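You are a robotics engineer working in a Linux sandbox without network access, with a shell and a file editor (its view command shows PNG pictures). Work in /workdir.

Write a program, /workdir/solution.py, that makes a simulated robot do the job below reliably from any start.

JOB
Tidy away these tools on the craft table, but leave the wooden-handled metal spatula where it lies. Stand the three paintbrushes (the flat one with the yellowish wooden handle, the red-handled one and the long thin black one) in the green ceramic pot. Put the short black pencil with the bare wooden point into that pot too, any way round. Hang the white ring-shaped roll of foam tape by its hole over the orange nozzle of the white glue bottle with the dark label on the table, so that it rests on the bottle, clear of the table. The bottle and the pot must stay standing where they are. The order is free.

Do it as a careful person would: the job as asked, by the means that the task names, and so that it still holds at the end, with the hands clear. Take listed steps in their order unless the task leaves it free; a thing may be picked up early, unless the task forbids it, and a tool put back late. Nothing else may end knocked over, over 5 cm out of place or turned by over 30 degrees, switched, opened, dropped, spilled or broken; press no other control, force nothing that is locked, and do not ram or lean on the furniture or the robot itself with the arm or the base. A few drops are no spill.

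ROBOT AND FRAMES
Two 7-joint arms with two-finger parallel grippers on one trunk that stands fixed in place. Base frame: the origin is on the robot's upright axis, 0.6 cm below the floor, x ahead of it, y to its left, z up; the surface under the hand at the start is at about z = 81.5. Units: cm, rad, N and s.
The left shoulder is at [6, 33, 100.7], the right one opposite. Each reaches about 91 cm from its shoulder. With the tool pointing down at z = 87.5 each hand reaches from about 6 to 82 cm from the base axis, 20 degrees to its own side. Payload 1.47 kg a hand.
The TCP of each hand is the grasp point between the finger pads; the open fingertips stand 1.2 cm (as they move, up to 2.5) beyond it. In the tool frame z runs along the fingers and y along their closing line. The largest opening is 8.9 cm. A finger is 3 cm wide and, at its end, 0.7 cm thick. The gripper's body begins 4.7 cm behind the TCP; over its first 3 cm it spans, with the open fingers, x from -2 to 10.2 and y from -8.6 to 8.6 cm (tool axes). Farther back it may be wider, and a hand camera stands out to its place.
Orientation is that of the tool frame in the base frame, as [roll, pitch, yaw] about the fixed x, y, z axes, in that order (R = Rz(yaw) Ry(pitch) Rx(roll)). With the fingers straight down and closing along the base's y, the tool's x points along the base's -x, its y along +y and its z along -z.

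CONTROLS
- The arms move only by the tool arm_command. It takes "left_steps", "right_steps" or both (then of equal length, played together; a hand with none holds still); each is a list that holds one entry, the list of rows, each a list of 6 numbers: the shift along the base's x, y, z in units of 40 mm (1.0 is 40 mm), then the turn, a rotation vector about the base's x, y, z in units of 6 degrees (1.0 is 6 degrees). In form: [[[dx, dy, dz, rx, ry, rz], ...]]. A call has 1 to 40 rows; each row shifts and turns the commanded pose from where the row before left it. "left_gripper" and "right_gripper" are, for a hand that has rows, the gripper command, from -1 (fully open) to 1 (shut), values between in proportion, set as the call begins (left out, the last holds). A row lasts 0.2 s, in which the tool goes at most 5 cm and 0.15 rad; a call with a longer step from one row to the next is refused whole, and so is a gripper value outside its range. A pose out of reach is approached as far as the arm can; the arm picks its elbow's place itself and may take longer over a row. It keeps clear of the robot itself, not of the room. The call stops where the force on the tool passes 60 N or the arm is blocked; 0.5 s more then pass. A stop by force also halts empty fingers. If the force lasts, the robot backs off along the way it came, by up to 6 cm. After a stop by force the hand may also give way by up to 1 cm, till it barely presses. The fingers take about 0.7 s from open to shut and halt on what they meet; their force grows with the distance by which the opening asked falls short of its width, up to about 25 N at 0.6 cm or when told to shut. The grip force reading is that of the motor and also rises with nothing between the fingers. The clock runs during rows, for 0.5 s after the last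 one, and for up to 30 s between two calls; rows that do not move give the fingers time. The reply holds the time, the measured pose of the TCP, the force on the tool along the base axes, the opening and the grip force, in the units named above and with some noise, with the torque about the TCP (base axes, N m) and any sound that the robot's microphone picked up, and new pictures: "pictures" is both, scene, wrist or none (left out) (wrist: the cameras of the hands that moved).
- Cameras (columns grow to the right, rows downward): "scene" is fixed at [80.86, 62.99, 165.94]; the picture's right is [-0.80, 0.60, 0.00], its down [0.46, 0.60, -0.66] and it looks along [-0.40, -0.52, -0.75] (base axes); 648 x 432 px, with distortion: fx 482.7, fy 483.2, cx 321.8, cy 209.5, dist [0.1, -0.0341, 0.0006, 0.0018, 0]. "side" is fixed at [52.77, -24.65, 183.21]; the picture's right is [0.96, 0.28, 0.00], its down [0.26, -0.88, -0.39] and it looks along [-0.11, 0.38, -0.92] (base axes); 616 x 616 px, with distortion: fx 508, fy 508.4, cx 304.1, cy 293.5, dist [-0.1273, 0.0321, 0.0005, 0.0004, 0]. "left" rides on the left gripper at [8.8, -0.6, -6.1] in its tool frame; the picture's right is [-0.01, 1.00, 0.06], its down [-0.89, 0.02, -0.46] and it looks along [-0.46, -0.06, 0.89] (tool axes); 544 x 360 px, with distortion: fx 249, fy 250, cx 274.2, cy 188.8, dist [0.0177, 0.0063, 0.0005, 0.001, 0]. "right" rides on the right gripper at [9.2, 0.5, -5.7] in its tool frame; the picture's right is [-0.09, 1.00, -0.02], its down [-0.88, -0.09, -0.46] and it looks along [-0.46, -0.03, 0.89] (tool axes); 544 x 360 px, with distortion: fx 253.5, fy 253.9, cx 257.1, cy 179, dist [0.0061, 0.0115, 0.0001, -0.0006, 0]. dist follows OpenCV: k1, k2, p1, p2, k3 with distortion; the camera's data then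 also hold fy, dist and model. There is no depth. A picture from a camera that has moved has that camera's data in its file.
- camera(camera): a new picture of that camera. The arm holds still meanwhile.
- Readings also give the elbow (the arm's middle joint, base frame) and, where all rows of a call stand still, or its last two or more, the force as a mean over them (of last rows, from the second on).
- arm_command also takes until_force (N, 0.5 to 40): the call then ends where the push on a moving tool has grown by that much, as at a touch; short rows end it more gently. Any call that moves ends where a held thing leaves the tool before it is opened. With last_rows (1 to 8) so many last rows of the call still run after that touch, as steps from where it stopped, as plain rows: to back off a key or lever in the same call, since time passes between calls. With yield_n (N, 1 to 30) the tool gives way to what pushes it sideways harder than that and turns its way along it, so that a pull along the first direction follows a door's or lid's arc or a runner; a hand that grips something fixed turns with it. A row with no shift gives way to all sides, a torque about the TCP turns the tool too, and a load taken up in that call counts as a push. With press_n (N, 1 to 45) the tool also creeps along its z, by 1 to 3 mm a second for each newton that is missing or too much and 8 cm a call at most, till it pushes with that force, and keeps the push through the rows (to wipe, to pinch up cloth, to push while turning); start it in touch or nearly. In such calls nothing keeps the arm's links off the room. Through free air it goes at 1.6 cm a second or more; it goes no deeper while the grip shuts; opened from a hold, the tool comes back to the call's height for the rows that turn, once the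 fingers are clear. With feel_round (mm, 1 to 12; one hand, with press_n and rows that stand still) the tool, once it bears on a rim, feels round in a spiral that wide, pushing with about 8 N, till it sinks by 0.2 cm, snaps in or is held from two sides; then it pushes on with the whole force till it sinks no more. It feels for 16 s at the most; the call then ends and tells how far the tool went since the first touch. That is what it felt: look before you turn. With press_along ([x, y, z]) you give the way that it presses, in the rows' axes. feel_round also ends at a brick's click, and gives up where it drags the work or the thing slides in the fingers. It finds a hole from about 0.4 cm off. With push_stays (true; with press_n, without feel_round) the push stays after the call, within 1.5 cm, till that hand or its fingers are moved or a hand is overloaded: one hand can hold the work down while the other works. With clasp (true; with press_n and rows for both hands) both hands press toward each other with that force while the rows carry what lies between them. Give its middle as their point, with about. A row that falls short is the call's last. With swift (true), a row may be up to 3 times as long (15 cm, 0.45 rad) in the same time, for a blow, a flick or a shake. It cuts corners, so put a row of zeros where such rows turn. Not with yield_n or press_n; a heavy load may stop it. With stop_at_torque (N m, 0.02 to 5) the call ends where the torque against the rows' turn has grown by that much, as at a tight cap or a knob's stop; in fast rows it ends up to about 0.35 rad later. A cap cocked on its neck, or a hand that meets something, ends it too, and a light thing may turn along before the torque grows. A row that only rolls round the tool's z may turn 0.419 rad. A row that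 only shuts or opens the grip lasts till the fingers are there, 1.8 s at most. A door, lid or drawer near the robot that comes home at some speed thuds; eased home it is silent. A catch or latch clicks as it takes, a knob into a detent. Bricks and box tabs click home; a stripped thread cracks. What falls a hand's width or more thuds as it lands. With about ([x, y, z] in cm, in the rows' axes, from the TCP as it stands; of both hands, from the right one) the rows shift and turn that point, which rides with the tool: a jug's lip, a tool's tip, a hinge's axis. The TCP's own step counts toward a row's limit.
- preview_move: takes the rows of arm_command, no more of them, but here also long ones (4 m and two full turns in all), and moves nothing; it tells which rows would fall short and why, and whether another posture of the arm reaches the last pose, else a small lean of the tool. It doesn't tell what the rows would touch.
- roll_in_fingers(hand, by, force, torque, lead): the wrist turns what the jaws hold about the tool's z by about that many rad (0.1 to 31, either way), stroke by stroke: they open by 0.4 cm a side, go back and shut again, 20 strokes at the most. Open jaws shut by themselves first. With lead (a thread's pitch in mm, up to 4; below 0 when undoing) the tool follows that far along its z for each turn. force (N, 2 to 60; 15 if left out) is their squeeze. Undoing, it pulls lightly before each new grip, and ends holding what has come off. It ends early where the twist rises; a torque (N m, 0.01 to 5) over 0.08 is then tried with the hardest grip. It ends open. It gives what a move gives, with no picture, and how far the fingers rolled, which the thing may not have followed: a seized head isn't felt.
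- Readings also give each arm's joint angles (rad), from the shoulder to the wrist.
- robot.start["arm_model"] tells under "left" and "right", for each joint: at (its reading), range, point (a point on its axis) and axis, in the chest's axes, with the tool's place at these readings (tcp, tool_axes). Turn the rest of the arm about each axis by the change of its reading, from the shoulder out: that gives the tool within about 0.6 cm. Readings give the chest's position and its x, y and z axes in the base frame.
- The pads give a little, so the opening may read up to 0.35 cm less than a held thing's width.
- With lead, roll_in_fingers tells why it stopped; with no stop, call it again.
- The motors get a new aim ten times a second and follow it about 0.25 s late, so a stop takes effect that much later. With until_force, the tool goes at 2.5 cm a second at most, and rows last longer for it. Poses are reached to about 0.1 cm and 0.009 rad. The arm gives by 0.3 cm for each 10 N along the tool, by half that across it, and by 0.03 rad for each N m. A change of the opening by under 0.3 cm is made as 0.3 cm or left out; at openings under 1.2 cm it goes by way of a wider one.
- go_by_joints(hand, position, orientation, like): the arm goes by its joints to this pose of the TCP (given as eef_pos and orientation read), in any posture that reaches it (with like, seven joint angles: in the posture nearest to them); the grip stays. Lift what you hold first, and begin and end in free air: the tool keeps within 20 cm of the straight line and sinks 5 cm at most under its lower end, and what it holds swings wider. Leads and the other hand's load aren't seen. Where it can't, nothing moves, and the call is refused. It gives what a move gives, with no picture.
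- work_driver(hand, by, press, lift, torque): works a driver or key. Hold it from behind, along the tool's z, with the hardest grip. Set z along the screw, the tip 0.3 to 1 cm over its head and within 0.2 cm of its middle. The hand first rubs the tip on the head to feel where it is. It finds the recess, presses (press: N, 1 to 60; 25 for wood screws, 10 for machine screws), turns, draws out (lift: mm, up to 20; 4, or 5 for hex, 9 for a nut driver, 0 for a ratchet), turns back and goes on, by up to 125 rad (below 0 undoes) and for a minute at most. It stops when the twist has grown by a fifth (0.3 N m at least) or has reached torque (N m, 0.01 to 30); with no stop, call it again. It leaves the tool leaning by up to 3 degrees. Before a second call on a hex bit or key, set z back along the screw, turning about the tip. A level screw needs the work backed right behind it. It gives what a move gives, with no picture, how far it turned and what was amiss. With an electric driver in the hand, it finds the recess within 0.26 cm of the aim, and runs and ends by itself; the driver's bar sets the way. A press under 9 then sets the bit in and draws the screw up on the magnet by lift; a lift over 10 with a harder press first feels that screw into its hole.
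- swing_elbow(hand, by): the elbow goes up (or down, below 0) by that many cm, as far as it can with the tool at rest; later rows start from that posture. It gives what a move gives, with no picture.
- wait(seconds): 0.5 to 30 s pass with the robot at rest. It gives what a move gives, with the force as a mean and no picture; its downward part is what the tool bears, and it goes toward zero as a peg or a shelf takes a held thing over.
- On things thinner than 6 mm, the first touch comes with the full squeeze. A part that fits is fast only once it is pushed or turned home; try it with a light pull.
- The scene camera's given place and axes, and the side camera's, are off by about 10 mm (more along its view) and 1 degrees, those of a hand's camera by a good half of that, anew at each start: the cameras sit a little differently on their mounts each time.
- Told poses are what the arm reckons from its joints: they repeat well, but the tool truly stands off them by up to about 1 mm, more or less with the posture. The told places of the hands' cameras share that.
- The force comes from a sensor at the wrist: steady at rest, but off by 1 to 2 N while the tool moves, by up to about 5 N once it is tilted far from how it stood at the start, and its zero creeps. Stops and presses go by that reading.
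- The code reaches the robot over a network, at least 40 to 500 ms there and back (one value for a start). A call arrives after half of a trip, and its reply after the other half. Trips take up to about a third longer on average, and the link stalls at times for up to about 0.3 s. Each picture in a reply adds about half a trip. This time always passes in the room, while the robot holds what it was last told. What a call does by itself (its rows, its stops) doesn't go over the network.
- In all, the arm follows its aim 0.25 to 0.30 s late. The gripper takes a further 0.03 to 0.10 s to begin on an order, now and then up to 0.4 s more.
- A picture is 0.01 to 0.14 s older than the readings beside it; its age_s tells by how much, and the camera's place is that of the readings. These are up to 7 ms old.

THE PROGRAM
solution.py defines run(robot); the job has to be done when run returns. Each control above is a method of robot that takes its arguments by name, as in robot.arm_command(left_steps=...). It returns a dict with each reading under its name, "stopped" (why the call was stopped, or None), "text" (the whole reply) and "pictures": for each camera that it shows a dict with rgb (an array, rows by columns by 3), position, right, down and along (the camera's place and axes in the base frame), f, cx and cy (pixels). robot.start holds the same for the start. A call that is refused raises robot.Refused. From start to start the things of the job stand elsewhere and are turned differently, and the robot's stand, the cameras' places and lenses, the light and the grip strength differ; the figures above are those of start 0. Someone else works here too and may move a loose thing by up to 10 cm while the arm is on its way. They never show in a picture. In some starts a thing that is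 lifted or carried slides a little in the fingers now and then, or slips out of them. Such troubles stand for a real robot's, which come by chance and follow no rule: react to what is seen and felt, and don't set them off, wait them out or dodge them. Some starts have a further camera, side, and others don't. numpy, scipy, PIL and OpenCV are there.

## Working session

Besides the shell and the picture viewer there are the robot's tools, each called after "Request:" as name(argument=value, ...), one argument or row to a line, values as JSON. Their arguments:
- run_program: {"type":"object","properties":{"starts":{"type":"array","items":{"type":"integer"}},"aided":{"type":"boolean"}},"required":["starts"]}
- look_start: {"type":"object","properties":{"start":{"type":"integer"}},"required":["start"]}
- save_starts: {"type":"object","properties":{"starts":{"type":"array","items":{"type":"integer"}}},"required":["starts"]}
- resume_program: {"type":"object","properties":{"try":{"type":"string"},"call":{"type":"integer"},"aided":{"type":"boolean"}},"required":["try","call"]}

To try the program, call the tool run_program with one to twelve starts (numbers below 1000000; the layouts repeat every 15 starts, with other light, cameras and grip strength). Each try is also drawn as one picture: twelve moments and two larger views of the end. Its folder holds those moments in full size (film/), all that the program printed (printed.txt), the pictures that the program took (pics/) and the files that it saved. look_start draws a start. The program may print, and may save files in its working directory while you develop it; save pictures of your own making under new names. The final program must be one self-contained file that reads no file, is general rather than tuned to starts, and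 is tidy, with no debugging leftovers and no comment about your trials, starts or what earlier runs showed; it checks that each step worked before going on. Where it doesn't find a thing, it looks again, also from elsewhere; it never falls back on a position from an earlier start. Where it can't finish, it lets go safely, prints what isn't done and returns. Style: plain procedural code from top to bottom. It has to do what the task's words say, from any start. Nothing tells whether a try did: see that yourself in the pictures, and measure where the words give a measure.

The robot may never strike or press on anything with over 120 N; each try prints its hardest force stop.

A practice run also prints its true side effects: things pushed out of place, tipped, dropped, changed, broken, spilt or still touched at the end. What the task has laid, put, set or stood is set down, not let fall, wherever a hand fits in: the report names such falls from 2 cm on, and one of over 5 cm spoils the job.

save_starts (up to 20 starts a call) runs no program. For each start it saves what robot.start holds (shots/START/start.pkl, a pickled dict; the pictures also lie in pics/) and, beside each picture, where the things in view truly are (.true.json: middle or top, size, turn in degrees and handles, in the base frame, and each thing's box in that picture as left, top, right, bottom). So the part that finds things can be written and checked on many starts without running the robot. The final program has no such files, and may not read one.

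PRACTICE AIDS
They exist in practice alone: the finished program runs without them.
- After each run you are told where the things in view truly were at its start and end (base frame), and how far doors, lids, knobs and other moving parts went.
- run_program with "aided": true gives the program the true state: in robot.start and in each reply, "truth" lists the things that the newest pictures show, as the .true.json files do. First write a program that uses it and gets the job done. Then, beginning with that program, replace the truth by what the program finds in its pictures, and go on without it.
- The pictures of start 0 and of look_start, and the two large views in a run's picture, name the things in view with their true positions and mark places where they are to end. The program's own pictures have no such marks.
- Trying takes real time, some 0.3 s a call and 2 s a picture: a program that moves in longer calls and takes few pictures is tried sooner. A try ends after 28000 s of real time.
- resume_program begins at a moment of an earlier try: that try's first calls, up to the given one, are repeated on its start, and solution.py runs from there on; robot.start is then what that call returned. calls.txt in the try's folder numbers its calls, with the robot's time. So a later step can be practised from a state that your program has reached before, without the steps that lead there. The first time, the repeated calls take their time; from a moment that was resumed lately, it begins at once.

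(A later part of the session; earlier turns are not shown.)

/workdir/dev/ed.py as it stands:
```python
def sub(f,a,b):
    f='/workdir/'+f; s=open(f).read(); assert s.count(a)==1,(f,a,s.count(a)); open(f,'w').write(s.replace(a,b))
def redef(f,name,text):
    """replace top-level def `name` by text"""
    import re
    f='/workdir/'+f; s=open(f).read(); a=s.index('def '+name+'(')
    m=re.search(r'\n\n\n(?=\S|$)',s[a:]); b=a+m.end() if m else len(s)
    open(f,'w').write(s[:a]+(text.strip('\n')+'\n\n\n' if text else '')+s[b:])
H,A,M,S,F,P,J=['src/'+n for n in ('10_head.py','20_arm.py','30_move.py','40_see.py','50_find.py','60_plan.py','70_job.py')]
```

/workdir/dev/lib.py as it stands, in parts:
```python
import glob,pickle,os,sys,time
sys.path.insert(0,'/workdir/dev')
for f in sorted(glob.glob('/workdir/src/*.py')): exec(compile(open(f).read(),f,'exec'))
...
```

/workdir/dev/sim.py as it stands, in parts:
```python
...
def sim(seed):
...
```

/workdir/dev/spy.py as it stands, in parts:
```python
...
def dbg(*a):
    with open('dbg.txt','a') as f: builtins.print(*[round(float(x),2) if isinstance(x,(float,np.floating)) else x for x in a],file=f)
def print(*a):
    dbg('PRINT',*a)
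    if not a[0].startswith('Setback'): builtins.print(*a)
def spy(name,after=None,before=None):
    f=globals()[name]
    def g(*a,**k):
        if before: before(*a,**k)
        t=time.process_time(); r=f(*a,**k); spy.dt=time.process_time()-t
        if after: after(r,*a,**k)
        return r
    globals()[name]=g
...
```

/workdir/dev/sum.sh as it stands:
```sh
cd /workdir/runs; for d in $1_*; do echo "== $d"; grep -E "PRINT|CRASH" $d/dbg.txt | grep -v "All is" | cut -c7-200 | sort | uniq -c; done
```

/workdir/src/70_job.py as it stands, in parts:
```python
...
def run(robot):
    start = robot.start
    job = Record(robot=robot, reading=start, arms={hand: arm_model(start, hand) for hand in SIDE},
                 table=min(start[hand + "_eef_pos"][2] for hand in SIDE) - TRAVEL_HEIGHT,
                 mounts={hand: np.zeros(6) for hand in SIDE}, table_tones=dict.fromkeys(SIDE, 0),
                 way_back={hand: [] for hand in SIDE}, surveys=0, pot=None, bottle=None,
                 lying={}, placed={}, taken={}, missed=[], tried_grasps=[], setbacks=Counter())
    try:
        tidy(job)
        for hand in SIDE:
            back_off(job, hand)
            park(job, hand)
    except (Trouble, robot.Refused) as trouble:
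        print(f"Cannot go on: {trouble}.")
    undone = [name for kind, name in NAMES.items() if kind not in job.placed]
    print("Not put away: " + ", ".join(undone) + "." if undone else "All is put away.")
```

Request:
run_program(
  starts=[126,131,132,133,134,135,136,137,138,139],
)

```text
start 126: the program crashed; ended at 98 s after 57 calls; force stops 0; side effects: none; picture: runs/018_start126/film.png
truly, at the start (base frame, cm): paste spatula middle [73.2, 10.5, 74.1], turned -146.0 degrees; flat paintbrush middle [62.6, -20.0, 73.8], turned -96.0 degrees; brush pot middle [48.0, -15.3, 77.9], turned 118.0 degrees; soft dusting brush middle [35.6, -16.3, 73.9], turned 60.0 degrees; fine paintbrush middle [70.8, 15.8, 73.7], turned 23.0 degrees; black pencil middle [52.3, 7.0, 73.7], turned 72.0 degrees; foam tape roll middle [40.1, 7.2, 73.8], turned 90.0 degrees; glue bottle middle [48.7, 20.7, 81.2], turned -167.0 degrees
truly, at the end (base frame, cm): paste spatula middle [73.2, 10.5, 74.1], turned -146.0 degrees; flat paintbrush middle [62.6, -20.0, 73.8], turned -96.0 degrees; brush pot middle [48.0, -15.3, 77.9], turned 118.0 degrees; soft dusting brush middle [35.6, -16.3, 73.9], turned 60.0 degrees; fine paintbrush middle [70.8, 15.8, 73.7], turned 23.0 degrees; black pencil middle [52.3, 7.0, 73.7], turned 72.0 degrees; foam tape roll middle [40.1, 7.2, 73.8], turned 90.0 degrees; glue bottle middle [48.7, 20.7, 81.2], turned -167.0 degrees; clear wrapper middle [64.9, 17.7, 74.0], its own corners [[61.8, 18.5, 73.4], [62.5, 15.7, 73.8], [67.6, 18.5, 73.4], [67.2, 19.3, 75.1]], 73% lying open; small sorting dish middle [69.4, -2.3, 74.6], turned -46.0 degrees; snow paint jar middle [78.4, -7.8, 76.3], turned -130.0 degrees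; snow paint jar lid middle [78.4, -7.8, 79.3], turned -130.0 degrees; Christmas frame middle [76.1, 32.1, 74.8], turned -86.0 degrees; sponge middle [71.9, -24.0, 74.9]
Traceback (most recent call last):
  File "solution.py", line 1404, in run
    try: _run(robot)
         ~~~~^^^^^^^
  File "solution.py", line 1346, in run
    tidy(job)
    ~~~~^^^^^
  File "solution.py", line 1332, in tidy
    put_away(job, job.lying.pop(kind))
    ~~~~~~~~^^^^^^^^^^^^^^^^^^^^^^^^^^
  File "solution.py", line 1295, in put_away
    pick_up(job, plan, seen, view)
    ~~~~~~~^^^^^^^^^^^^^^^^^^^^^^^
  File "solution.py", line 1369, in g
    t=time.process_time(); r=f(*a,**k); spy.dt=time.process_time()-t
                             ~^^^^^^^^
  File "solution.py", line 1222, in pick_up
    check_unmoved(job, seen, view, look(job, hand))
    ~~~~~~~~~~~~~^^^^^^^^^^^^^^^^^^^^^^^^^^^^^^^^^^
  File "solution.py", line 1182, in check_unmoved
    if thing.kind in job.doubted and displacement(thing, job.doubted.pop(thing.kind)) < 1.0:
                     ^^^^^^^^^^^
AttributeError: 'types.SimpleNamespace' object has no attribute 'doubted'

start 131: the program crashed; ended at 128 s after 57 calls; force stops 0; side effects: none; picture: runs/018_start131/film.png
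truly, at the start (base frame, cm): paste spatula middle [79.2, 1.7, 83.6], turned -151.0 degrees; flat paintbrush middle [63.2, -29.3, 83.3], turned -96.0 degrees; brush pot middle [43.8, -2.3, 87.9], turned -18.0 degrees; soft dusting brush middle [52.8, -25.9, 83.4], turned 34.0 degrees; fine paintbrush middle [77.0, 7.8, 83.2], turned 18.0 degrees; black pencil middle [40.2, -24.2, 83.2], turned 77.0 degrees; foam tape roll middle [52.2, 11.3, 83.3], turned 49.0 degrees; glue bottle middle [58.0, 21.8, 91.8], turned 123.0 degrees
truly, at the end (base frame, cm): paste spatula middle [79.2, 1.7, 83.6], turned -151.0 degrees; flat paintbrush middle [63.2, -29.3, 83.3], turned -96.0 degrees; brush pot middle [43.8, -2.3, 87.9], turned -18.0 degrees; soft dusting brush middle [52.8, -25.9, 83.4], turned 34.0 degrees; fine paintbrush middle [77.0, 7.8, 83.2], turned 18.0 degrees; black pencil middle [40.2, -24.2, 83.2], turned 77.0 degrees; foam tape roll middle [52.2, 11.3, 83.3], turned 49.0 degrees; glue bottle middle [58.0, 21.8, 91.8], turned 123.0 degrees; clear wrapper middle [70.4, 10.7, 83.4], its own corners [[66.8, 11.2, 82.8], [67.5, 8.7, 82.8], [73.9, 11.0, 82.8], [73.5, 12.5, 82.9]], 71% lying open; Christmas frame middle [84.6, 25.8, 84.4], turned -91.0 degrees; small sorting dish middle [71.3, -22.0, 84.2], turned -150.0 degrees; fox card middle [70.1, 47.3, 82.9], turned -39.0 degrees; paper deer cutout middle [77.4, 43.6, 82.9], turned 19.0 degrees; frosted paper sprig middle [75.1, 45.8, 82.8], turned 41.0 degrees; paper hat cutout middle [67.7, 51.0, 82.9], turned 80.0 degrees; holly leaf middle [95.2, 4.7, 83.1], turned -95.0 degrees
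Traceback (most recent call last):
  File "solution.py", line 1404, in run
    try: _run(robot)
         ~~~~^^^^^^^
  File "solution.py", line 1346, in run
    tidy(job)
    ~~~~^^^^^
  File "solution.py", line 1332, in tidy
    put_away(job, job.lying.pop(kind))
    ~~~~~~~~^^^^^^^^^^^^^^^^^^^^^^^^^^
  File "solution.py", line 1295, in put_away
    pick_up(job, plan, seen, view)
    ~~~~~~~^^^^^^^^^^^^^^^^^^^^^^^
  File "solution.py", line 1369, in g
    t=time.process_time(); r=f(*a,**k); spy.dt=time.process_time()-t
                             ~^^^^^^^^
  File "solution.py", line 1222, in pick_up
    check_unmoved(job, seen, view, look(job, hand))
    ~~~~~~~~~~~~~^^^^^^^^^^^^^^^^^^^^^^^^^^^^^^^^^^
  File "solution.py", line 1182, in check_unmoved
    if thing.kind in job.doubted and displacement(thing, job.doubted.pop(thing.kind)) < 1.0:
                     ^^^^^^^^^^^
AttributeError: 'types.SimpleNamespace' object has no attribute 'doubted'

start 132: the program crashed; ended at 104 s after 57 calls; force stops 0; side effects: none; picture: runs/018_start132/film.png
truly, at the start (base frame, cm): paste spatula middle [77.7, 4.6, 74.8], turned -153.0 degrees; flat paintbrush middle [61.9, -23.8, 74.6], turned -95.0 degrees; brush pot middle [44.1, -4.3, 78.6], turned 97.0 degrees; soft dusting brush middle [40.7, -18.5, 74.6], turned 6.0 degrees; fine paintbrush middle [75.9, 10.2, 74.4], turned 17.0 degrees; black pencil middle [40.6, -30.5, 74.5], turned -32.0 degrees; foam tape roll middle [56.3, 1.2, 74.5], turned -102.0 degrees; glue bottle middle [62.7, 19.6, 81.9], turned 74.0 degrees
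truly, at the end (base frame, cm): paste spatula middle [77.7, 4.6, 74.8], turned -153.0 degrees; flat paintbrush middle [61.9, -23.8, 74.6], turned -95.0 degrees; brush pot middle [44.1, -4.3, 78.6], turned 97.0 degrees; soft dusting brush middle [40.7, -18.5, 74.6], turned 6.0 degrees; fine paintbrush middle [75.9, 10.2, 74.4], turned 17.0 degrees; black pencil middle [40.6, -30.5, 74.5], turned -32.0 degrees; foam tape roll middle [56.3, 1.2, 74.5], turned -102.0 degrees; glue bottle middle [62.7, 19.6, 81.9], turned 74.0 degrees; small sorting dish middle [71.7, -7.1, 75.3], turned -65.0 degrees; clear wrapper middle [70.2, 12.8, 74.6], its own corners [[67.0, 13.4, 74.1], [67.5, 11.1, 74.1], [73.3, 12.8, 74.1], [73.0, 14.2, 74.2]], 72% lying open; snow paint jar middle [80.9, -14.1, 76.9], turned -136.0 degrees; snow paint jar lid middle [80.9, -14.1, 79.9], turned -136.0 degrees; craft glue tube middle [90.8, 1.0, 75.0], turned 86.0 degrees; holly leaf middle [91.9, 7.0, 74.4], turned -96.0 degrees; Christmas frame middle [82.9, 25.7, 75.5], turned -92.0 degrees; small pine cone middle [92.7, 3.7, 75.0], turned -96.0 degrees
Traceback (most recent call last):
  File "solution.py", line 1404, in run
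    try: _run(robot)
         ~~~~^^^^^^^
  File "solution.py", line 1346, in run
    tidy(job)
    ~~~~^^^^^
  File "solution.py", line 1332, in tidy
    put_away(job, job.lying.pop(kind))
    ~~~~~~~~^^^^^^^^^^^^^^^^^^^^^^^^^^
  File "solution.py", line 1295, in put_away
    pick_up(job, plan, seen, view)
    ~~~~~~~^^^^^^^^^^^^^^^^^^^^^^^
  File "solution.py", line 1369, in g
    t=time.process_time(); r=f(*a,**k); spy.dt=time.process_time()-t
                             ~^^^^^^^^
  File "solution.py", line 1222, in pick_up
    check_unmoved(job, seen, view, look(job, hand))
    ~~~~~~~~~~~~~^^^^^^^^^^^^^^^^^^^^^^^^^^^^^^^^^^
  File "solution.py", line 1182, in check_unmoved
    if thing.kind in job.doubted and displacement(thing, job.doubted.pop(thing.kind)) < 1.0:
                     ^^^^^^^^^^^
AttributeError: 'types.SimpleNamespace' object has no attribute 'doubted'

start 133: the program crashed; ended at 116 s after 57 calls; force stops 0; side effects: none; picture: runs/018_start133/film.png
truly, at the start (base frame, cm): paste spatula middle [77.4, 4.2, 74.6], turned -150.0 degrees; flat paintbrush middle [66.1, -22.8, 74.3], turned -76.0 degrees; brush pot middle [38.5, -4.0, 78.4], turned 168.0 degrees; soft dusting brush middle [50.9, -21.5, 74.4], turned -39.0 degrees; fine paintbrush middle [75.3, 9.6, 74.2], turned 20.0 degrees; black pencil middle [47.1, -2.4, 74.2], turned -19.0 degrees; foam tape roll middle [49.8, 16.0, 74.3], turned 31.0 degrees; glue bottle middle [54.7, 34.9, 82.1], turned 180.0 degrees
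truly, at the end (base frame, cm): paste spatula middle [77.4, 4.2, 74.6], turned -150.0 degrees; flat paintbrush middle [66.1, -22.8, 74.3], turned -76.0 degrees; brush pot middle [38.5, -4.0, 78.4], turned 168.0 degrees; soft dusting brush middle [50.9, -21.5, 74.4], turned -39.0 degrees; fine paintbrush middle [75.3, 9.6, 74.2], turned 20.0 degrees; black pencil middle [47.1, -2.4, 74.2], turned -19.0 degrees; foam tape roll middle [49.8, 16.0, 74.3], turned 31.0 degrees; glue bottle middle [54.7, 34.9, 82.1], turned 180.0 degrees; clear wrapper middle [69.4, 11.8, 74.4], its own corners [[66.6, 13.4, 73.9], [66.7, 10.6, 73.9], [72.2, 11.8, 73.9], [72.6, 12.3, 74.2]], 69% lying open; Christmas frame middle [81.6, 25.6, 75.3], turned -89.0 degrees; fox card middle [69.1, 45.4, 74.0], turned -61.0 degrees; paper deer cutout middle [74.9, 41.1, 74.0], turned 20.0 degrees; frosted paper sprig middle [72.8, 43.0, 73.9], turned 42.0 degrees; paper leaf middle [77.6, 45.2, 74.0], turned -39.0 degrees; paper leaf sprig middle [80.7, 41.8, 74.0], turned -72.0 degrees; small sorting dish middle [72.7, -18.0, 75.1], turned -119.0 degrees
Traceback (most recent call last):
  File "solution.py", line 1404, in run
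    try: _run(robot)
         ~~~~^^^^^^^
  File "solution.py", line 1346, in run
    tidy(job)
    ~~~~^^^^^
  File "solution.py", line 1332, in tidy
    put_away(job, job.lying.pop(kind))
    ~~~~~~~~^^^^^^^^^^^^^^^^^^^^^^^^^^
  File "solution.py", line 1295, in put_away
    pick_up(job, plan, seen, view)
    ~~~~~~~^^^^^^^^^^^^^^^^^^^^^^^
  File "solution.py", line 1369, in g
    t=time.process_time(); r=f(*a,**k); spy.dt=time.process_time()-t
                             ~^^^^^^^^
  File "solution.py", line 1222, in pick_up
    check_unmoved(job, seen, view, look(job, hand))
    ~~~~~~~~~~~~~^^^^^^^^^^^^^^^^^^^^^^^^^^^^^^^^^^
  File "solution.py", line 1182, in check_unmoved
    if thing.kind in job.doubted and displacement(thing, job.doubted.pop(thing.kind)) < 1.0:
                     ^^^^^^^^^^^
AttributeError: 'types.SimpleNamespace' object has no attribute 'doubted'

start 134: the program crashed; ended at 105 s after 57 calls; force stops 0; side effects: none; picture: runs/018_start134/film.png
truly, at the start (base frame, cm): paste spatula middle [71.3, 11.8, 73.3], turned -144.0 degrees; flat paintbrush middle [61.0, -17.7, 73.1], turned -87.0 degrees; brush pot middle [50.0, -2.2, 77.0], turned 103.0 degrees; soft dusting brush middle [47.1, -26.8, 73.2], turned 139.0 degrees; fine paintbrush middle [68.8, 16.9, 72.9], turned 25.0 degrees; black pencil middle [51.7, -16.1, 73.0], turned -18.0 degrees; foam tape roll middle [44.9, 12.3, 73.0], turned 108.0 degrees; glue bottle middle [55.0, 18.7, 80.5], turned 59.0 degrees; clear wrapper middle [62.9, 18.7, 73.1], its own corners [[59.7, 18.9, 72.7], [60.5, 16.7, 72.7], [65.9, 19.0, 72.7], [65.5, 20.3, 72.7]], 71% lying open; small sorting dish middle [64.4, -2.1, 73.8], turned -115.0 degrees; fox card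 middle [56.0, 45.5, 72.7], turned 133.0 degrees
truly, at the end (base frame, cm): paste spatula middle [71.3, 11.8, 73.3], turned -144.0 degrees; flat paintbrush middle [61.0, -17.7, 73.1], turned -87.0 degrees; brush pot middle [50.0, -2.2, 77.0], turned 103.0 degrees; soft dusting brush middle [47.1, -26.8, 73.2], turned 139.0 degrees; fine paintbrush middle [68.8, 16.9, 72.9], turned 25.0 degrees; black pencil middle [51.7, -16.1, 73.0], turned -18.0 degrees; foam tape roll middle [44.9, 12.3, 73.0], turned 108.0 degrees; glue bottle middle [55.0, 18.7, 80.5], turned 59.0 degrees; clear wrapper middle [62.9, 18.7, 73.1], its own corners [[59.7, 18.9, 72.7], [60.5, 16.7, 72.7], [65.9, 19.0, 72.7], [65.5, 20.3, 72.7]], 71% lying open; small sorting dish middle [64.4, -2.1, 73.8], turned -115.0 degrees; fox card middle [56.0, 45.5, 72.7], turned 133.0 degrees; Christmas frame middle [73.4, 33.1, 74.0], turned -84.0 degrees; snow paint jar middle [77.0, -5.9, 75.2], turned -128.0 degrees; snow paint jar lid middle [77.0, -5.9, 77.9], turned -128.0 degrees; craft glue tube middle [84.5, 10.2, 73.5], turned -86.0 degrees; holly leaf middle [84.7, 16.1, 72.9], turned -88.0 degrees
Traceback (most recent call last):
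  File "solution.py", line 1404, in run
    try: _run(robot)
         ~~~~^^^^^^^
  File "solution.py", line 1346, in run
    tidy(job)
    ~~~~^^^^^
  File "solution.py", line 1332, in tidy
    put_away(job, job.lying.pop(kind))
    ~~~~~~~~^^^^^^^^^^^^^^^^^^^^^^^^^^
  File "solution.py", line 1295, in put_away
    pick_up(job, plan, seen, view)
    ~~~~~~~^^^^^^^^^^^^^^^^^^^^^^^
  File "solution.py", line 1369, in g
    t=time.process_time(); r=f(*a,**k); spy.dt=time.process_time()-t
                             ~^^^^^^^^
  File "solution.py", line 1222, in pick_up
    check_unmoved(job, seen, view, look(job, hand))
    ~~~~~~~~~~~~~^^^^^^^^^^^^^^^^^^^^^^^^^^^^^^^^^^
  File "solution.py", line 1182, in check_unmoved
    if thing.kind in job.doubted and displacement(thing, job.doubted.pop(thing.kind)) < 1.0:
                     ^^^^^^^^^^^
AttributeError: 'types.SimpleNamespace' object has no attribute 'doubted'

start 135: the program crashed; ended at 110 s after 57 calls; force stops 0; side effects: none; picture: runs/018_start135/film.png
truly, at the start (base frame, cm): paste spatula middle [74.7, 19.0, 82.3], turned -140.0 degrees; flat paintbrush middle [38.5, -9.3, 81.9], turned 84.0 degrees; brush pot middle [57.5, -11.4, 86.4], turned 96.0 degrees; soft dusting brush middle [67.4, -13.7, 82.0], turned 102.0 degrees; fine paintbrush middle [71.4, 24.5, 81.8], turned 30.0 degrees; black pencil middle [54.6, 9.4, 81.8], turned -113.0 degrees; foam tape roll middle [47.6, 17.5, 81.9], turned 48.0 degrees; glue bottle middle [49.9, 43.0, 90.0], turned -149.0 degrees; clear wrapper middle [64.1, 26.0, 81.8], its own corners [[60.6, 26.9, 81.6], [61.4, 23.8, 82.0], [67.7, 25.1, 81.6], [66.8, 28.4, 81.5]], 100% lying open
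truly, at the end (base frame, cm): paste spatula middle [74.7, 19.0, 82.3], turned -140.0 degrees; flat paintbrush middle [38.5, -9.3, 81.9], turned 84.0 degrees; brush pot middle [57.5, -11.4, 86.4], turned 96.0 degrees; soft dusting brush middle [67.4, -13.7, 82.0], turned 102.0 degrees; fine paintbrush middle [71.4, 24.5, 81.8], turned 30.0 degrees; black pencil middle [54.6, 9.4, 81.8], turned -113.0 degrees; foam tape roll middle [47.6, 17.5, 81.9], turned 48.0 degrees; glue bottle middle [49.9, 43.0, 90.0], turned -149.0 degrees; clear wrapper middle [64.1, 26.0, 81.8], its own corners [[60.6, 26.9, 81.6], [61.4, 23.8, 82.0], [67.7, 25.1, 81.6], [66.8, 28.4, 81.5]], 100% lying open; small sorting dish middle [69.9, 5.7, 82.9], turned -73.0 degrees; Christmas frame middle [75.1, 42.9, 83.0], turned -79.0 degrees; snow paint jar middle [82.7, -0.3, 84.5], turned -123.0 degrees; snow paint jar lid middle [82.7, -0.3, 87.6], turned -123.0 degrees; craft glue tube middle [89.6, 18.3, 82.5], turned 99.0 degrees; holly leaf middle [89.3, 25.0, 81.7], turned -83.0 degrees; small pine cone middle [90.9, 21.7, 82.4], turned -83.0 degrees
Traceback (most recent call last):
  File "solution.py", line 1404, in run
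    try: _run(robot)
         ~~~~^^^^^^^
  File "solution.py", line 1346, in run
    tidy(job)
    ~~~~^^^^^
  File "solution.py", line 1332, in tidy
    put_away(job, job.lying.pop(kind))
    ~~~~~~~~^^^^^^^^^^^^^^^^^^^^^^^^^^
  File "solution.py", line 1295, in put_away
    pick_up(job, plan, seen, view)
    ~~~~~~~^^^^^^^^^^^^^^^^^^^^^^^
  File "solution.py", line 1369, in g
    t=time.process_time(); r=f(*a,**k); spy.dt=time.process_time()-t
                             ~^^^^^^^^
  File "solution.py", line 1222, in pick_up
    check_unmoved(job, seen, view, look(job, hand))
    ~~~~~~~~~~~~~^^^^^^^^^^^^^^^^^^^^^^^^^^^^^^^^^^
  File "solution.py", line 1182, in check_unmoved
    if thing.kind in job.doubted and displacement(thing, job.doubted.pop(thing.kind)) < 1.0:
                     ^^^^^^^^^^^
AttributeError: 'types.SimpleNamespace' object has no attribute 'doubted'

start 136: the program crashed; ended at 122 s after 57 calls; force stops 0; side effects: none; picture: runs/018_start136/film.png
truly, at the start (base frame, cm): paste spatula middle [79.8, -0.8, 84.9], turned -153.0 degrees; flat paintbrush middle [38.5, -24.8, 84.6], turned 79.0 degrees; brush pot middle [38.9, 4.4, 89.2], turned 42.0 degrees; soft dusting brush middle [64.4, -32.8, 84.7], turned 87.0 degrees; fine paintbrush middle [77.9, 5.5, 84.5], turned 16.0 degrees; black pencil middle [61.9, -7.9, 84.5], turned 96.0 degrees; foam tape roll middle [53.0, -2.6, 84.6], turned 151.0 degrees; glue bottle middle [62.1, 10.0, 93.4], turned -74.0 degrees
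truly, at the end (base frame, cm): paste spatula middle [79.8, -0.8, 84.9], turned -153.0 degrees; flat paintbrush middle [38.5, -24.8, 84.6], turned 79.0 degrees; brush pot middle [38.9, 4.4, 89.2], turned 42.0 degrees; soft dusting brush middle [64.4, -32.8, 84.7], turned 87.0 degrees; fine paintbrush middle [77.9, 5.5, 84.5], turned 16.0 degrees; black pencil middle [61.9, -7.9, 84.5], turned 96.0 degrees; foam tape roll middle [53.0, -2.6, 84.6], turned 151.0 degrees; glue bottle middle [62.1, 10.0, 93.4], turned -74.0 degrees; clear wrapper middle [71.4, 8.5, 84.7], its own corners [[67.9, 9.4, 84.2], [68.4, 6.7, 84.2], [74.9, 8.4, 84.2], [74.7, 10.0, 84.2]], 72% lying open; small sorting dish middle [70.2, -17.8, 85.5], turned -104.0 degrees; snow paint jar middle [83.1, -22.1, 87.2], turned -137.0 degrees; snow paint jar lid middle [83.1, -22.1, 90.3], turned -137.0 degrees; Christmas frame middle [86.1, 23.1, 85.7], turned -93.0 degrees; craft glue tube middle [94.6, -5.0, 85.2], turned 85.0 degrees; holly leaf middle [95.9, 1.7, 84.4], turned -97.0 degrees; sponge middle [73.5, -41.4, 85.9]
Traceback (most recent call last):
  File "solution.py", line 1404, in run
    try: _run(robot)
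         ~~~~^^^^^^^
  File "solution.py", line 1346, in run
    tidy(job)
    ~~~~^^^^^
  File "solution.py", line 1332, in tidy
    put_away(job, job.lying.pop(kind))
    ~~~~~~~~^^^^^^^^^^^^^^^^^^^^^^^^^^
  File "solution.py", line 1295, in put_away
    pick_up(job, plan, seen, view)
    ~~~~~~~^^^^^^^^^^^^^^^^^^^^^^^
  File "solution.py", line 1369, in g
    t=time.process_time(); r=f(*a,**k); spy.dt=time.process_time()-t
                             ~^^^^^^^^
  File "solution.py", line 1222, in pick_up
    check_unmoved(job, seen, view, look(job, hand))
    ~~~~~~~~~~~~~^^^^^^^^^^^^^^^^^^^^^^^^^^^^^^^^^^
  File "solution.py", line 1182, in check_unmoved
    if thing.kind in job.doubted and displacement(thing, job.doubted.pop(thing.kind)) < 1.0:
                     ^^^^^^^^^^^
AttributeError: 'types.SimpleNamespace' object has no attribute 'doubted'

start 137: the program crashed; ended at 123 s after 57 calls; force stops 0; side effects: none; picture: runs/018_start137/film.png
truly, at the start (base frame, cm): paste spatula middle [76.6, 2.5, 72.4], turned -152.0 degrees; flat paintbrush middle [37.6, -29.7, 72.1], turned 83.0 degrees; brush pot middle [55.5, -29.1, 76.1], turned -24.0 degrees; soft dusting brush middle [62.4, -21.5, 72.2], turned 84.0 degrees; fine paintbrush middle [74.7, 8.0, 72.0], turned 18.0 degrees; black pencil middle [42.9, -13.5, 72.0], turned 96.0 degrees; foam tape roll middle [58.6, 7.2, 72.1], turned -153.0 degrees; glue bottle middle [63.5, 18.6, 79.2], turned -162.0 degrees; clear wrapper middle [69.0, 10.5, 72.2], its own corners [[65.9, 11.0, 71.7], [66.4, 8.7, 71.7], [72.1, 10.5, 71.7], [71.7, 12.0, 71.8]], 71% lying open; sponge middle [69.1, -35.1, 73.2]
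truly, at the end (base frame, cm): paste spatula middle [76.6, 2.5, 72.4], turned -152.0 degrees; flat paintbrush middle [37.6, -29.7, 72.1], turned 83.0 degrees; brush pot middle [55.5, -29.1, 76.1], turned -24.0 degrees; soft dusting brush middle [62.4, -21.5, 72.2], turned 84.0 degrees; fine paintbrush middle [74.7, 8.0, 72.0], turned 18.0 degrees; black pencil middle [42.9, -13.5, 72.0], turned 96.0 degrees; foam tape roll middle [58.6, 7.2, 72.1], turned -153.0 degrees; glue bottle middle [63.5, 18.6, 79.2], turned -162.0 degrees; clear wrapper middle [69.0, 10.5, 72.2], its own corners [[65.9, 11.0, 71.7], [66.4, 8.7, 71.7], [72.1, 10.5, 71.7], [71.7, 12.0, 71.8]], 71% lying open; small sorting dish middle [71.1, -11.0, 72.9], turned -122.0 degrees; Christmas frame middle [81.5, 23.4, 73.0], turned -91.0 degrees; snow paint jar middle [79.9, -15.9, 74.5], turned -135.0 degrees; snow paint jar lid middle [79.9, -15.9, 77.5], turned -135.0 degrees; holly leaf middle [90.5, 5.0, 71.9], turned -96.0 degrees; craft glue tube middle [89.5, -0.9, 72.6], turned 87.0 degrees; small pine cone middle [91.4, 1.8, 72.6], turned -95.0 degrees
Traceback (most recent call last):
  File "solution.py", line 1404, in run
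    try: _run(robot)
         ~~~~^^^^^^^
  File "solution.py", line 1346, in run
    tidy(job)
    ~~~~^^^^^
  File "solution.py", line 1332, in tidy
    put_away(job, job.lying.pop(kind))
    ~~~~~~~~^^^^^^^^^^^^^^^^^^^^^^^^^^
  File "solution.py", line 1295, in put_away
    pick_up(job, plan, seen, view)
    ~~~~~~~^^^^^^^^^^^^^^^^^^^^^^^
  File "solution.py", line 1369, in g
    t=time.process_time(); r=f(*a,**k); spy.dt=time.process_time()-t
                             ~^^^^^^^^
  File "solution.py", line 1222, in pick_up
    check_unmoved(job, seen, view, look(job, hand))
    ~~~~~~~~~~~~~^^^^^^^^^^^^^^^^^^^^^^^^^^^^^^^^^^
  File "solution.py", line 1182, in check_unmoved
    if thing.kind in job.doubted and displacement(thing, job.doubted.pop(thing.kind)) < 1.0:
                     ^^^^^^^^^^^
AttributeError: 'types.SimpleNamespace' object has no attribute 'doubted'

start 138: the program crashed; ended at 104 s after 57 calls; force stops 0; side effects: none; picture: runs/018_start138/film.png
truly, at the start (base frame, cm): paste spatula middle [76.5, -2.3, 85.9], turned -153.0 degrees; flat paintbrush middle [42.4, -34.7, 85.6], turned 77.0 degrees; brush pot middle [47.1, -7.2, 90.3], turned 143.0 degrees; soft dusting brush middle [60.1, -31.0, 85.7], turned -80.0 degrees; fine paintbrush middle [74.5, 4.0, 85.5], turned 16.0 degrees; black pencil middle [33.6, 1.2, 85.5], turned 4.0 degrees; foam tape roll middle [36.4, 11.4, 85.6], turned 0.0 degrees; glue bottle middle [49.2, 11.7, 94.1], turned -35.0 degrees
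truly, at the end (base frame, cm): paste spatula middle [76.5, -2.3, 85.9], turned -153.0 degrees; flat paintbrush middle [42.4, -34.7, 85.6], turned 77.0 degrees; brush pot middle [47.1, -7.2, 90.3], turned 143.0 degrees; soft dusting brush middle [60.1, -31.0, 85.7], turned -80.0 degrees; fine paintbrush middle [74.5, 4.0, 85.5], turned 16.0 degrees; black pencil middle [33.6, 1.2, 85.5], turned 4.0 degrees; foam tape roll middle [36.4, 11.4, 85.6], turned 0.0 degrees; glue bottle middle [49.2, 11.7, 94.1], turned -35.0 degrees; clear wrapper middle [68.1, 7.2, 85.7], its own corners [[64.6, 8.2, 85.2], [64.9, 5.6, 85.2], [71.6, 7.2, 85.2], [71.5, 8.5, 85.2]], 70% lying open; fox card middle [66.8, 36.0, 85.2], turned -17.0 degrees; small sorting dish middle [69.3, -17.2, 86.5], turned -47.0 degrees
Traceback (most recent call last):
  File "solution.py", line 1404, in run
    try: _run(robot)
         ~~~~^^^^^^^
  File "solution.py", line 1346, in run
    tidy(job)
    ~~~~^^^^^
  File "solution.py", line 1332, in tidy
    put_away(job, job.lying.pop(kind))
    ~~~~~~~~^^^^^^^^^^^^^^^^^^^^^^^^^^
  File "solution.py", line 1295, in put_away
    pick_up(job, plan, seen, view)
    ~~~~~~~^^^^^^^^^^^^^^^^^^^^^^^
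  File "solution.py", line 1369, in g
    t=time.process_time(); r=f(*a,**k); spy.dt=time.process_time()-t
                             ~^^^^^^^^
  File "solution.py", line 1222, in pick_up
    check_unmoved(job, seen, view, look(job, hand))
    ~~~~~~~~~~~~~^^^^^^^^^^^^^^^^^^^^^^^^^^^^^^^^^^
  File "solution.py", line 1182, in check_unmoved
    if thing.kind in job.doubted and displacement(thing, job.doubted.pop(thing.kind)) < 1.0:
                     ^^^^^^^^^^^
AttributeError: 'types.SimpleNamespace' object has no attribute 'doubted'

start 139: the program crashed; ended at 130 s after 57 calls; force stops 0; side effects: none; picture: runs/018_start139/film.png
truly, at the start (base frame, cm): paste spatula middle [72.7, -0.8, 75.7], turned -152.0 degrees; flat paintbrush middle [59.2, -30.4, 75.4], turned -82.0 degrees; brush pot middle [55.5, -4.8, 79.6], turned -22.0 degrees; soft dusting brush middle [37.4, -19.1, 75.5], turned -22.0 degrees; fine paintbrush middle [70.7, 4.9, 75.3], turned 18.0 degrees; black pencil middle [36.7, 8.8, 75.3], turned -172.0 degrees; foam tape roll middle [37.5, -2.8, 75.4], turned -179.0 degrees; glue bottle middle [46.3, 13.0, 83.0], turned 4.0 degrees; clear wrapper middle [65.6, 6.3, 75.7], its own corners [[64.0, 8.9, 75.6], [62.6, 6.5, 75.1], [67.5, 5.8, 76.0], [68.6, 5.0, 76.3]], 62% lying open
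truly, at the end (base frame, cm): paste spatula middle [72.7, -0.8, 75.7], turned -152.0 degrees; flat paintbrush middle [59.2, -30.4, 75.4], turned -82.0 degrees; brush pot middle [55.5, -4.8, 79.6], turned -22.0 degrees; soft dusting brush middle [37.4, -19.1, 75.5], turned -22.0 degrees; fine paintbrush middle [70.7, 4.9, 75.3], turned 18.0 degrees; black pencil middle [36.7, 8.8, 75.3], turned -172.0 degrees; foam tape roll middle [37.5, -2.8, 75.4], turned -179.0 degrees; glue bottle middle [46.3, 13.0, 83.0], turned 4.0 degrees; small sorting dish middle [62.7, -16.7, 76.2], turned -82.0 degrees; clear wrapper middle [65.6, 6.3, 75.7], its own corners [[64.0, 8.9, 75.6], [62.6, 6.5, 75.1], [67.5, 5.8, 76.0], [68.6, 5.0, 76.3]], 62% lying open; snow paint jar middle [76.3, -20.0, 77.9], turned -135.0 degrees; snow paint jar lid middle [76.3, -20.0, 81.0], turned -135.0 degrees
Traceback (most recent call last):
  File "solution.py", line 1404, in run
    try: _run(robot)
         ~~~~^^^^^^^
  File "solution.py", line 1346, in run
    tidy(job)
    ~~~~^^^^^
  File "solution.py", line 1332, in tidy
    put_away(job, job.lying.pop(kind))
    ~~~~~~~~^^^^^^^^^^^^^^^^^^^^^^^^^^
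  File "solution.py", line 1295, in put_away
    pick_up(job, plan, seen, view)
    ~~~~~~~^^^^^^^^^^^^^^^^^^^^^^^
  File "solution.py", line 1369, in g
    t=time.process_time(); r=f(*a,**k); spy.dt=time.process_time()-t
                             ~^^^^^^^^
  File "solution.py", line 1222, in pick_up
    check_unmoved(job, seen, view, look(job, hand))
    ~~~~~~~~~~~~~^^^^^^^^^^^^^^^^^^^^^^^^^^^^^^^^^^
  File "solution.py", line 1182, in check_unmoved
    if thing.kind in job.doubted and displacement(thing, job.doubted.pop(thing.kind)) < 1.0:
                     ^^^^^^^^^^^
AttributeError: 'types.SimpleNamespace' object has no attribute 'doubted'
```

```bash
cd /workdir && sh dev/sum.sh 018;  grep -c . dev/out/s3.txt; grep -E "FAIL|!|W" dev/out/s3.txt
```

```text
== 018_start126
      1 Traceback (most recent call last):
== 018_start131
      1 Traceback (most recent call last):
== 018_start132
      1 Traceback (most recent call last):
== 018_start133
      1 Traceback (most recent call last):
== 018_start134
      1 Traceback (most recent call last):
== 018_start135
      1 Traceback (most recent call last):
== 018_start136
      1 Traceback (most recent call last):
== 018_start137
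      1 Traceback (most recent call last):
== 018_start138
      1 Traceback (most recent call last):
== 018_start139
      1 Traceback (most recent call last):
79
```

```bash
cd /workdir && python - <<'E'
import sys; sys.path.insert(0,'/workdir/dev')
from ed import *
sub(J,'taken={}, ','taken={}, doubted={}, ')
E
cat > dev/lint.py <<'E'
import ast,builtins,symtable,sys,numpy as np,cv2
src=open('/workdir/solution.py').read().split('# ======== debug')[0]; T=ast.parse(src)
stored={n.attr for n in ast.walk(T) if isinstance(n,ast.Attribute) and isinstance(n.ctx,ast.Store)}
stored|={k.arg for n in ast.walk(T) if isinstance(n,ast.Call) and getattr(n.func,'id','') in('Record','altered') for k in n.keywords}
loads={n.attr for n in ast.walk(T) if isinstance(n,ast.Attribute) and isinstance(n.ctx,ast.Load)}
for n in ast.walk(T):
    if isinstance(n,ast.Attribute) and getattr(n.value,'id','') in('job','plan','thing','rod','ring','held','view','pot','chart','seen','arm') and n.attr not in stored: print('ATTR?',n.value.id,n.attr,n.lineno)
print('unused fields',stored-loads) if stored-loads else 0
top=symtable.symtable(src,'s','exec'); G={s.get_name() for s in top.get_symbols() if s.is_assigned() or s.is_imported()}; used={n.id for n in ast.walk(T) if isinstance(n,ast.Name) and isinstance(n.ctx,ast.Load)}
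def walk(t):
    for s in t.get_symbols():
        if s.is_global() and s.get_name() not in G and not hasattr(builtins,s.get_name()): print('NAME?',t.get_name(),s.get_name())
    for c in t.get_children(): walk(c)
walk(top); print('unused',G-used-{'run'}) if G-used-{'run'} else 0
E
cat > dev/build.sh <<'E'
cd /workdir; if [ "$1" = final ]; then cat src/*.py > solution.py; else cat src/*.py dev/spy.py > solution.py; fi; python dev/lint.py; wc -l solution.py
E
sh dev/build.sh
```

```text
ATTR? seen append 552
unused fields {None}
unused {'joints_now'}
1411 solution.py
```

Request:
run_program(
  starts=[126,131,132,133],
)

```text
start 126: the program ran to its end; ended at 404 s after 214 calls; force stops 0; side effects: none; picture: runs/019_start126/film.png
truly, at the start (base frame, cm): paste spatula middle [73.2, 10.5, 74.1], turned -146.0 degrees; flat paintbrush middle [62.6, -20.0, 73.8], turned -96.0 degrees; brush pot middle [48.0, -15.3, 77.9], turned 118.0 degrees; soft dusting brush middle [35.6, -16.3, 73.9], turned 60.0 degrees; fine paintbrush middle [70.8, 15.8, 73.7], turned 23.0 degrees; black pencil middle [52.3, 7.0, 73.7], turned 72.0 degrees; foam tape roll middle [40.1, 7.2, 73.8], turned 90.0 degrees; glue bottle middle [48.7, 20.7, 81.2], turned -167.0 degrees
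truly, at the end (base frame, cm): paste spatula middle [73.2, 10.5, 74.1], turned -146.0 degrees; flat paintbrush middle [50.4, -14.6, 82.1], turned -21.0 degrees; brush pot middle [48.1, -15.3, 77.9], turned 118.0 degrees; soft dusting brush middle [49.5, -15.8, 81.0], turned -13.0 degrees; fine paintbrush middle [49.4, -17.0, 81.4], turned -14.0 degrees; black pencil middle [48.2, -15.1, 77.2], turned 139.0 degrees; foam tape roll middle [48.6, 20.6, 83.4], turned 94.0 degrees; glue bottle middle [48.7, 20.7, 81.2], turned -167.0 degrees
All is put away.

start 131: the program ran to its end; ended at 657 s after 290 calls; force stops 0; side effects: none; picture: runs/019_start131/film.png
truly, at the start (base frame, cm): paste spatula middle [79.2, 1.7, 83.6], turned -151.0 degrees; flat paintbrush middle [63.2, -29.3, 83.3], turned -96.0 degrees; brush pot middle [43.8, -2.3, 87.9], turned -18.0 degrees; soft dusting brush middle [52.8, -25.9, 83.4], turned 34.0 degrees; fine paintbrush middle [77.0, 7.8, 83.2], turned 18.0 degrees; black pencil middle [40.2, -24.2, 83.2], turned 77.0 degrees; foam tape roll middle [52.2, 11.3, 83.3], turned 49.0 degrees; glue bottle middle [58.0, 21.8, 91.8], turned 123.0 degrees
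truly, at the end (base frame, cm): paste spatula middle [79.2, 1.7, 83.6], turned -151.0 degrees; flat paintbrush middle [44.7, -4.7, 92.4], turned -43.0 degrees; brush pot middle [43.9, -2.3, 87.9], turned -18.0 degrees; soft dusting brush middle [45.5, -3.0, 91.4], turned -38.0 degrees; fine paintbrush middle [46.4, -2.1, 92.0], turned -37.0 degrees; black pencil middle [43.6, -2.5, 87.1], turned 143.0 degrees; foam tape roll middle [57.9, 21.8, 94.3], turned 54.0 degrees; glue bottle middle [58.0, 21.8, 91.8], turned 123.0 degrees
All is put away.

start 132: the program ran to its end; ended at 404 s after 212 calls; force stops 0; side effects: none; picture: runs/019_start132/film.png
truly, at the start (base frame, cm): paste spatula middle [77.7, 4.6, 74.8], turned -153.0 degrees; flat paintbrush middle [61.9, -23.8, 74.6], turned -95.0 degrees; brush pot middle [44.1, -4.3, 78.6], turned 97.0 degrees; soft dusting brush middle [40.7, -18.5, 74.6], turned 6.0 degrees; fine paintbrush middle [75.9, 10.2, 74.4], turned 17.0 degrees; black pencil middle [40.6, -30.5, 74.5], turned -32.0 degrees; foam tape roll middle [56.3, 1.2, 74.5], turned -102.0 degrees; glue bottle middle [62.7, 19.6, 81.9], turned 74.0 degrees
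truly, at the end (base frame, cm): paste spatula middle [77.7, 4.6, 74.8], turned -153.0 degrees; flat paintbrush middle [46.4, -3.3, 82.8], turned -14.0 degrees; brush pot middle [44.3, -4.4, 78.6], turned 98.0 degrees; soft dusting brush middle [45.8, -4.5, 81.7], turned -5.0 degrees; fine paintbrush middle [46.0, -5.6, 82.4], turned 11.0 degrees; black pencil middle [44.3, -5.0, 78.0], turned -171.0 degrees; foam tape roll middle [62.8, 19.5, 84.2], turned -100.0 degrees; glue bottle middle [62.7, 19.5, 81.9], turned 73.0 degrees
All is put away.

start 133: the program ran to its end; ended at 520 s after 231 calls; force stops 0; side effects: none; picture: runs/019_start133/film.png
truly, at the start (base frame, cm): paste spatula middle [77.4, 4.2, 74.6], turned -150.0 degrees; flat paintbrush middle [66.1, -22.8, 74.3], turned -76.0 degrees; brush pot middle [38.5, -4.0, 78.4], turned 168.0 degrees; soft dusting brush middle [50.9, -21.5, 74.4], turned -39.0 degrees; fine paintbrush middle [75.3, 9.6, 74.2], turned 20.0 degrees; black pencil middle [47.1, -2.4, 74.2], turned -19.0 degrees; foam tape roll middle [49.8, 16.0, 74.3], turned 31.0 degrees; glue bottle middle [54.7, 34.9, 82.1], turned 180.0 degrees
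truly, at the end (base frame, cm): paste spatula middle [77.4, 4.2, 74.6], turned -150.0 degrees; flat paintbrush middle [39.4, -6.2, 82.4], turned -40.0 degrees; brush pot middle [38.5, -4.1, 78.4], turned 168.0 degrees; soft dusting brush middle [39.7, -5.0, 81.5], turned -36.0 degrees; fine paintbrush middle [36.5, -4.4, 81.9], turned -139.0 degrees; black pencil middle [39.1, -4.3, 77.7], turned -102.0 degrees; foam tape roll middle [54.8, 34.9, 84.4], turned 62.0 degrees; glue bottle middle [54.7, 34.9, 82.1], turned 180.0 degrees
All is put away.
```

```bash
cd /workdir && sh dev/sum.sh 019;  grep -c . dev/out/s3.txt; grep -E "FAIL|!|W" dev/out/s3.txt
```

```text
== 019_start126
== 019_start131
      1 Setback with the red brush: it is no longer where it was.
      1 Setback with the red brush: it seems to have moved.
== 019_start132
== 019_start133
118
```

```bash
cd /workdir && grep -B3 -A9 "seems to have" runs/019_start131/dbg.txt | cut -c1-150; grep -B3 "no longer" runs/015_start122/dbg.txt | grep -v grip | cut -c1-150
cat > dev/stats.py <<'E'
import re,glob,sys,collections,numpy as np
D=collections.defaultdict(list)
for f in sorted(glob.glob('/workdir/runs/0*/dbg.txt')):
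    r=f.split('/')[-2]
    if r[:3]<sys.argv[1]: continue
    r=r.replace('_start','_')
    for l in open(f):
        if m:=re.match(r' found (\w+?)\d* (\w+) (None|\().*\[([\d.]+)\] *$',l): D[f"{m[1]} {m[2]} {'-' if m[3]=='None' else '+'}"].append((float(m[4]),r))
        elif m:=re.match(r'  hover \w+ hover (\w+) (None|\().*\[([\d.]+)\] *([\d.]*)$',l): D[f"hover {m[1]} {'-' if m[2]=='None' else '+'}"].append((float(m[3]),r))
        elif m:=re.match(r'  (standing \w+|ring_shows \w+ \w+|change \w+)(?: down)? (-?[\d.]+)$',l): D[m[1]].append((float(m[2]),r))
        elif m:=re.match(r' pot .*, ([\d.]+)\)$',l): D['pot'].append((float(m[1]),r))
        elif m:=re.match(r' (pot|bottle) None',l): D[m[1]+' none'].append((0,r))
        elif m:=re.match(r'  hold (\w+) \w+ ([\d.]+) ([\d.]+)',l): D['hold '+m[1]].append((float(m[3 if m[1]=='ring' else 2]),r))
        elif m:=re.match(r'  feel (\w+) over True \[.*?(-?[\d.]+) *\]',l): D['short '+m[1]].append((float(m[2]),r))
        elif m:=re.match(r'PLAN .* cpu ([\d.]+)',l): D['cpu'].append((float(m[1]),r))
for k in sorted(D):
    v=sorted(D[k]); print(f'{k:22} n={len(v):3}',v[0][1],[x[0] for x in v[:4]],'med',v[len(v)//2][0],[x[0] for x in v[-3:]],v[-1][1])
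E
python dev/stats.py 016
```

```text
  feel red down False [-0.04 -0.04 -0.15] [0.1 0.5 0. ]
  feel red down True [-0.01 -0.04  0.41] [-0.4  0.3  0.8]
  change red down 5.25
PRINT Setback with the red brush: it seems to have moved.
PLAN red ('right', 'pot', array([ 54.44, -24.85,  85.52,   0.  ,   0.25,   0.59]), 0.5, 2.0, 2.2) cpu 1.45 T 247.3
  grip red hover 2.2 2.21 0.1
  hover red hover red None [0.2] 
PRINT Setback with the red brush: it is no longer where it was.
 pot (array([43.79, -2.22, 92.98]), 3.9, 0.94)
 bottle [ 57.97  21.88 100.59]
 found again1 red ('red', array([ 46.44, -23.34,  83.37]), 41, 0.89, 0.0) [0.89] 
 found again1 flat ('flat', array([ 64.44, -18.92,  83.27]), -96, 0.87, 0.0) [0.87] 
 found again1 fine ('fine', array([68.07,  4.93, 83.12]), 18, 0.91, 0.0) [0.91] 
PLAN red ('left', 'table', array([ 46.06, -20.4 ,  74.41,   0.  ,   0.25,   1.57]), 2.4, 3.4, 2.2) cpu 3.15 T 2843.2
  hover red hover red None [0.29] 
PRINT Setback with the red brush: it is no longer where it was.
--
PLAN red ('left', 'table', array([ 46.14, -20.21,  74.41,   0.  ,   0.25,   1.58]), 2.4, 3.4, 2.2) cpu 2.94 T 2927.4
  hover red hover red None [0.21] 
PRINT Setback with the red brush: it is no longer where it was.
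--
PLAN red ('left', 'table', array([ 46.12, -20.13,  74.41,   0.  ,   0.25,   1.58]), 2.4, 3.4, 2.2) cpu 3.17 T 3029.5
  hover red hover red None [0.2] 
PRINT Setback with the red brush: it is no longer where it was.
again fine +           n=  3 016_120 [0.86, 0.87, 0.91] med 0.87 [0.86, 0.87, 0.91] 019_131
again fine -           n= 11 016_125 [0.16, 0.16, 0.16, 0.17] med 0.18 [0.24, 0.28, 0.29] 019_132
again flat +           n=  3 019_131 [0.87, 0.95, 0.96] med 0.95 [0.87, 0.95, 0.96] 016_120
again flat -           n= 11 016_125 [0.15, 0.15, 0.15, 0.15] med 0.16 [0.17, 0.19, 0.2] 019_126
again pencil -         n= 14 019_133 [0.22, 0.24, 0.26, 0.26] med 0.33 [0.46, 0.47, 0.48] 019_126
again red +            n=  3 016_120 [0.77, 0.86, 0.89] med 0.86 [0.77, 0.86, 0.89] 019_131
again red -            n= 11 016_122 [0.18, 0.18, 0.19, 0.19] med 0.19 [0.21, 0.22, 0.3] 019_126
again ring -           n= 14 019_131 [0.21, 0.22, 0.23, 0.23] med 0.26 [0.4, 0.44, 0.5] 016_127
change fine            n= 16 016_120 [0.0, 0.0, 0.0, 0.0] med 0.0 [0.0, 0.0, 0.0] 019_133
change flat            n= 12 016_120 [0.0, 0.0, 0.0, 0.0] med 0.0 [0.0, 0.0, 0.0] 019_133
change pencil          n= 14 016_120 [0.0, 0.0, 0.0, 0.0] med 0.0 [0.0, 1.0, 1.0] 016_128
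change red             n= 15 016_120 [0.0, 0.0, 0.0, 0.0] med 0.0 [0.0, 0.0, 5.25] 019_131
cpu                    n= 85 016_129 [0.5, 0.51, 0.52, 0.52] med 1.55 [18.3, 23.13, 29.85] 016_126
hold fine              n= 32 016_130 [0.54, 0.54, 0.56, 0.56] med 0.61 [0.68, 0.69, 0.69] 019_131
hold flat              n= 24 016_126 [0.83, 0.83, 0.83, 0.83] med 0.89 [0.92, 0.97, 0.97] 019_131
hold pencil            n= 27 016_128 [0.0, 0.64, 0.64, 0.64] med 0.68 [0.73, 0.76, 0.76] 019_131
hold red               n= 27 016_120 [0.64, 1.0, 1.0, 1.0] med 1.04 [1.12, 1.15, 1.15] 019_131
hold ring              n= 24 016_120 [2.5, 3.4, 3.5, 3.7] med 4.7 [6.8, 8.4, 8.7] 016_122
hover fine +           n= 16 016_130 [0.49, 0.73, 0.74, 0.8] med 0.86 [0.89, 0.92, 0.93] 016_127
hover flat +           n= 12 019_126 [0.78, 0.81, 0.85, 0.85] med 0.88 [0.93, 0.96, 0.96] 016_130
hover pencil +         n= 15 016_126 [0.67, 0.7, 0.71, 0.73] med 0.84 [0.91, 0.92, 0.96] 016_127
hover red +            n= 15 016_120 [0.61, 0.67, 0.7, 0.7] med 0.84 [0.92, 0.92, 0.93] 019_133
hover red -            n=  1 019_131 [0.2] med 0.2 [0.2] 019_131
hover ring +           n= 26 018_139 [0.6, 0.8, 0.8, 0.96] med 0.98 [1.0, 1.0, 1.0] 018_138
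pot                    n= 36 019_126 [0.56, 0.61, 0.61, 0.62] med 0.92 [0.96, 0.97, 0.98] 018_132
ring_shows ring after  n= 24 016_120 [1.0, 1.0, 1.0, 1.0] med 1.0 [1.0, 1.0, 1.0] 019_133
ring_shows ring down   n= 25 016_122 [0.4, 1.0, 1.0, 1.0] med 1.0 [1.0, 1.0, 1.0] 019_133
ring_shows ring over   n= 12 016_125 [0.97, 1.0, 1.0, 1.0] med 1.0 [1.0, 1.0, 1.0] 019_133
short fine             n=  5 016_125 [0.08, 0.38, 0.39, 0.41] med 0.39 [0.39, 0.41, 0.42] 016_122
short flat             n=  3 016_120 [0.07, 0.07, 0.17] med 0.07 [0.07, 0.07, 0.17] 016_125
short pencil           n=  1 019_133 [0.45] med 0.45 [0.45] 019_133
short ring             n=  9 016_125 [0.09, 0.13, 0.2, 0.22] med 0.26 [0.33, 0.4, 0.8] 016_127
standing fine          n= 11 016_120 [0.05, 0.07, 0.15, 0.2] med 0.44 [0.51, 0.52, 0.59] 019_131
standing flat          n= 12 019_132 [0.43, 0.46, 0.51, 0.53] med 0.6 [0.7, 0.71, 0.73] 016_128
standing pencil        n= 12 016_128 [0.25, 0.33, 0.34, 0.35] med 0.43 [0.55, 0.55, 0.68] 019_131
standing red           n= 12 016_125 [0.53, 0.56, 0.57, 0.57] med 0.62 [0.66, 0.67, 0.74] 019_132
survey fine +          n= 22 018_139 [0.86, 0.87, 0.88, 0.89] med 0.9 [0.92, 0.92, 0.94] 018_138
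survey flat +          n= 22 018_139 [0.74, 0.81, 0.82, 0.84] med 0.89 [0.95, 0.96, 0.97] 016_122
survey pencil +        n= 22 018_132 [0.69, 0.72, 0.81, 0.81] med 0.87 [0.91, 0.91, 0.93] 018_135
survey red +           n= 22 018_136 [0.77, 0.82, 0.82, 0.83] med 0.86 [0.92, 0.94, 0.97] 016_120
survey ring +          n= 22 018_139 [0.84, 0.95, 0.96, 0.99] med 1.0 [1.0, 1.0, 1.0] 019_133
```

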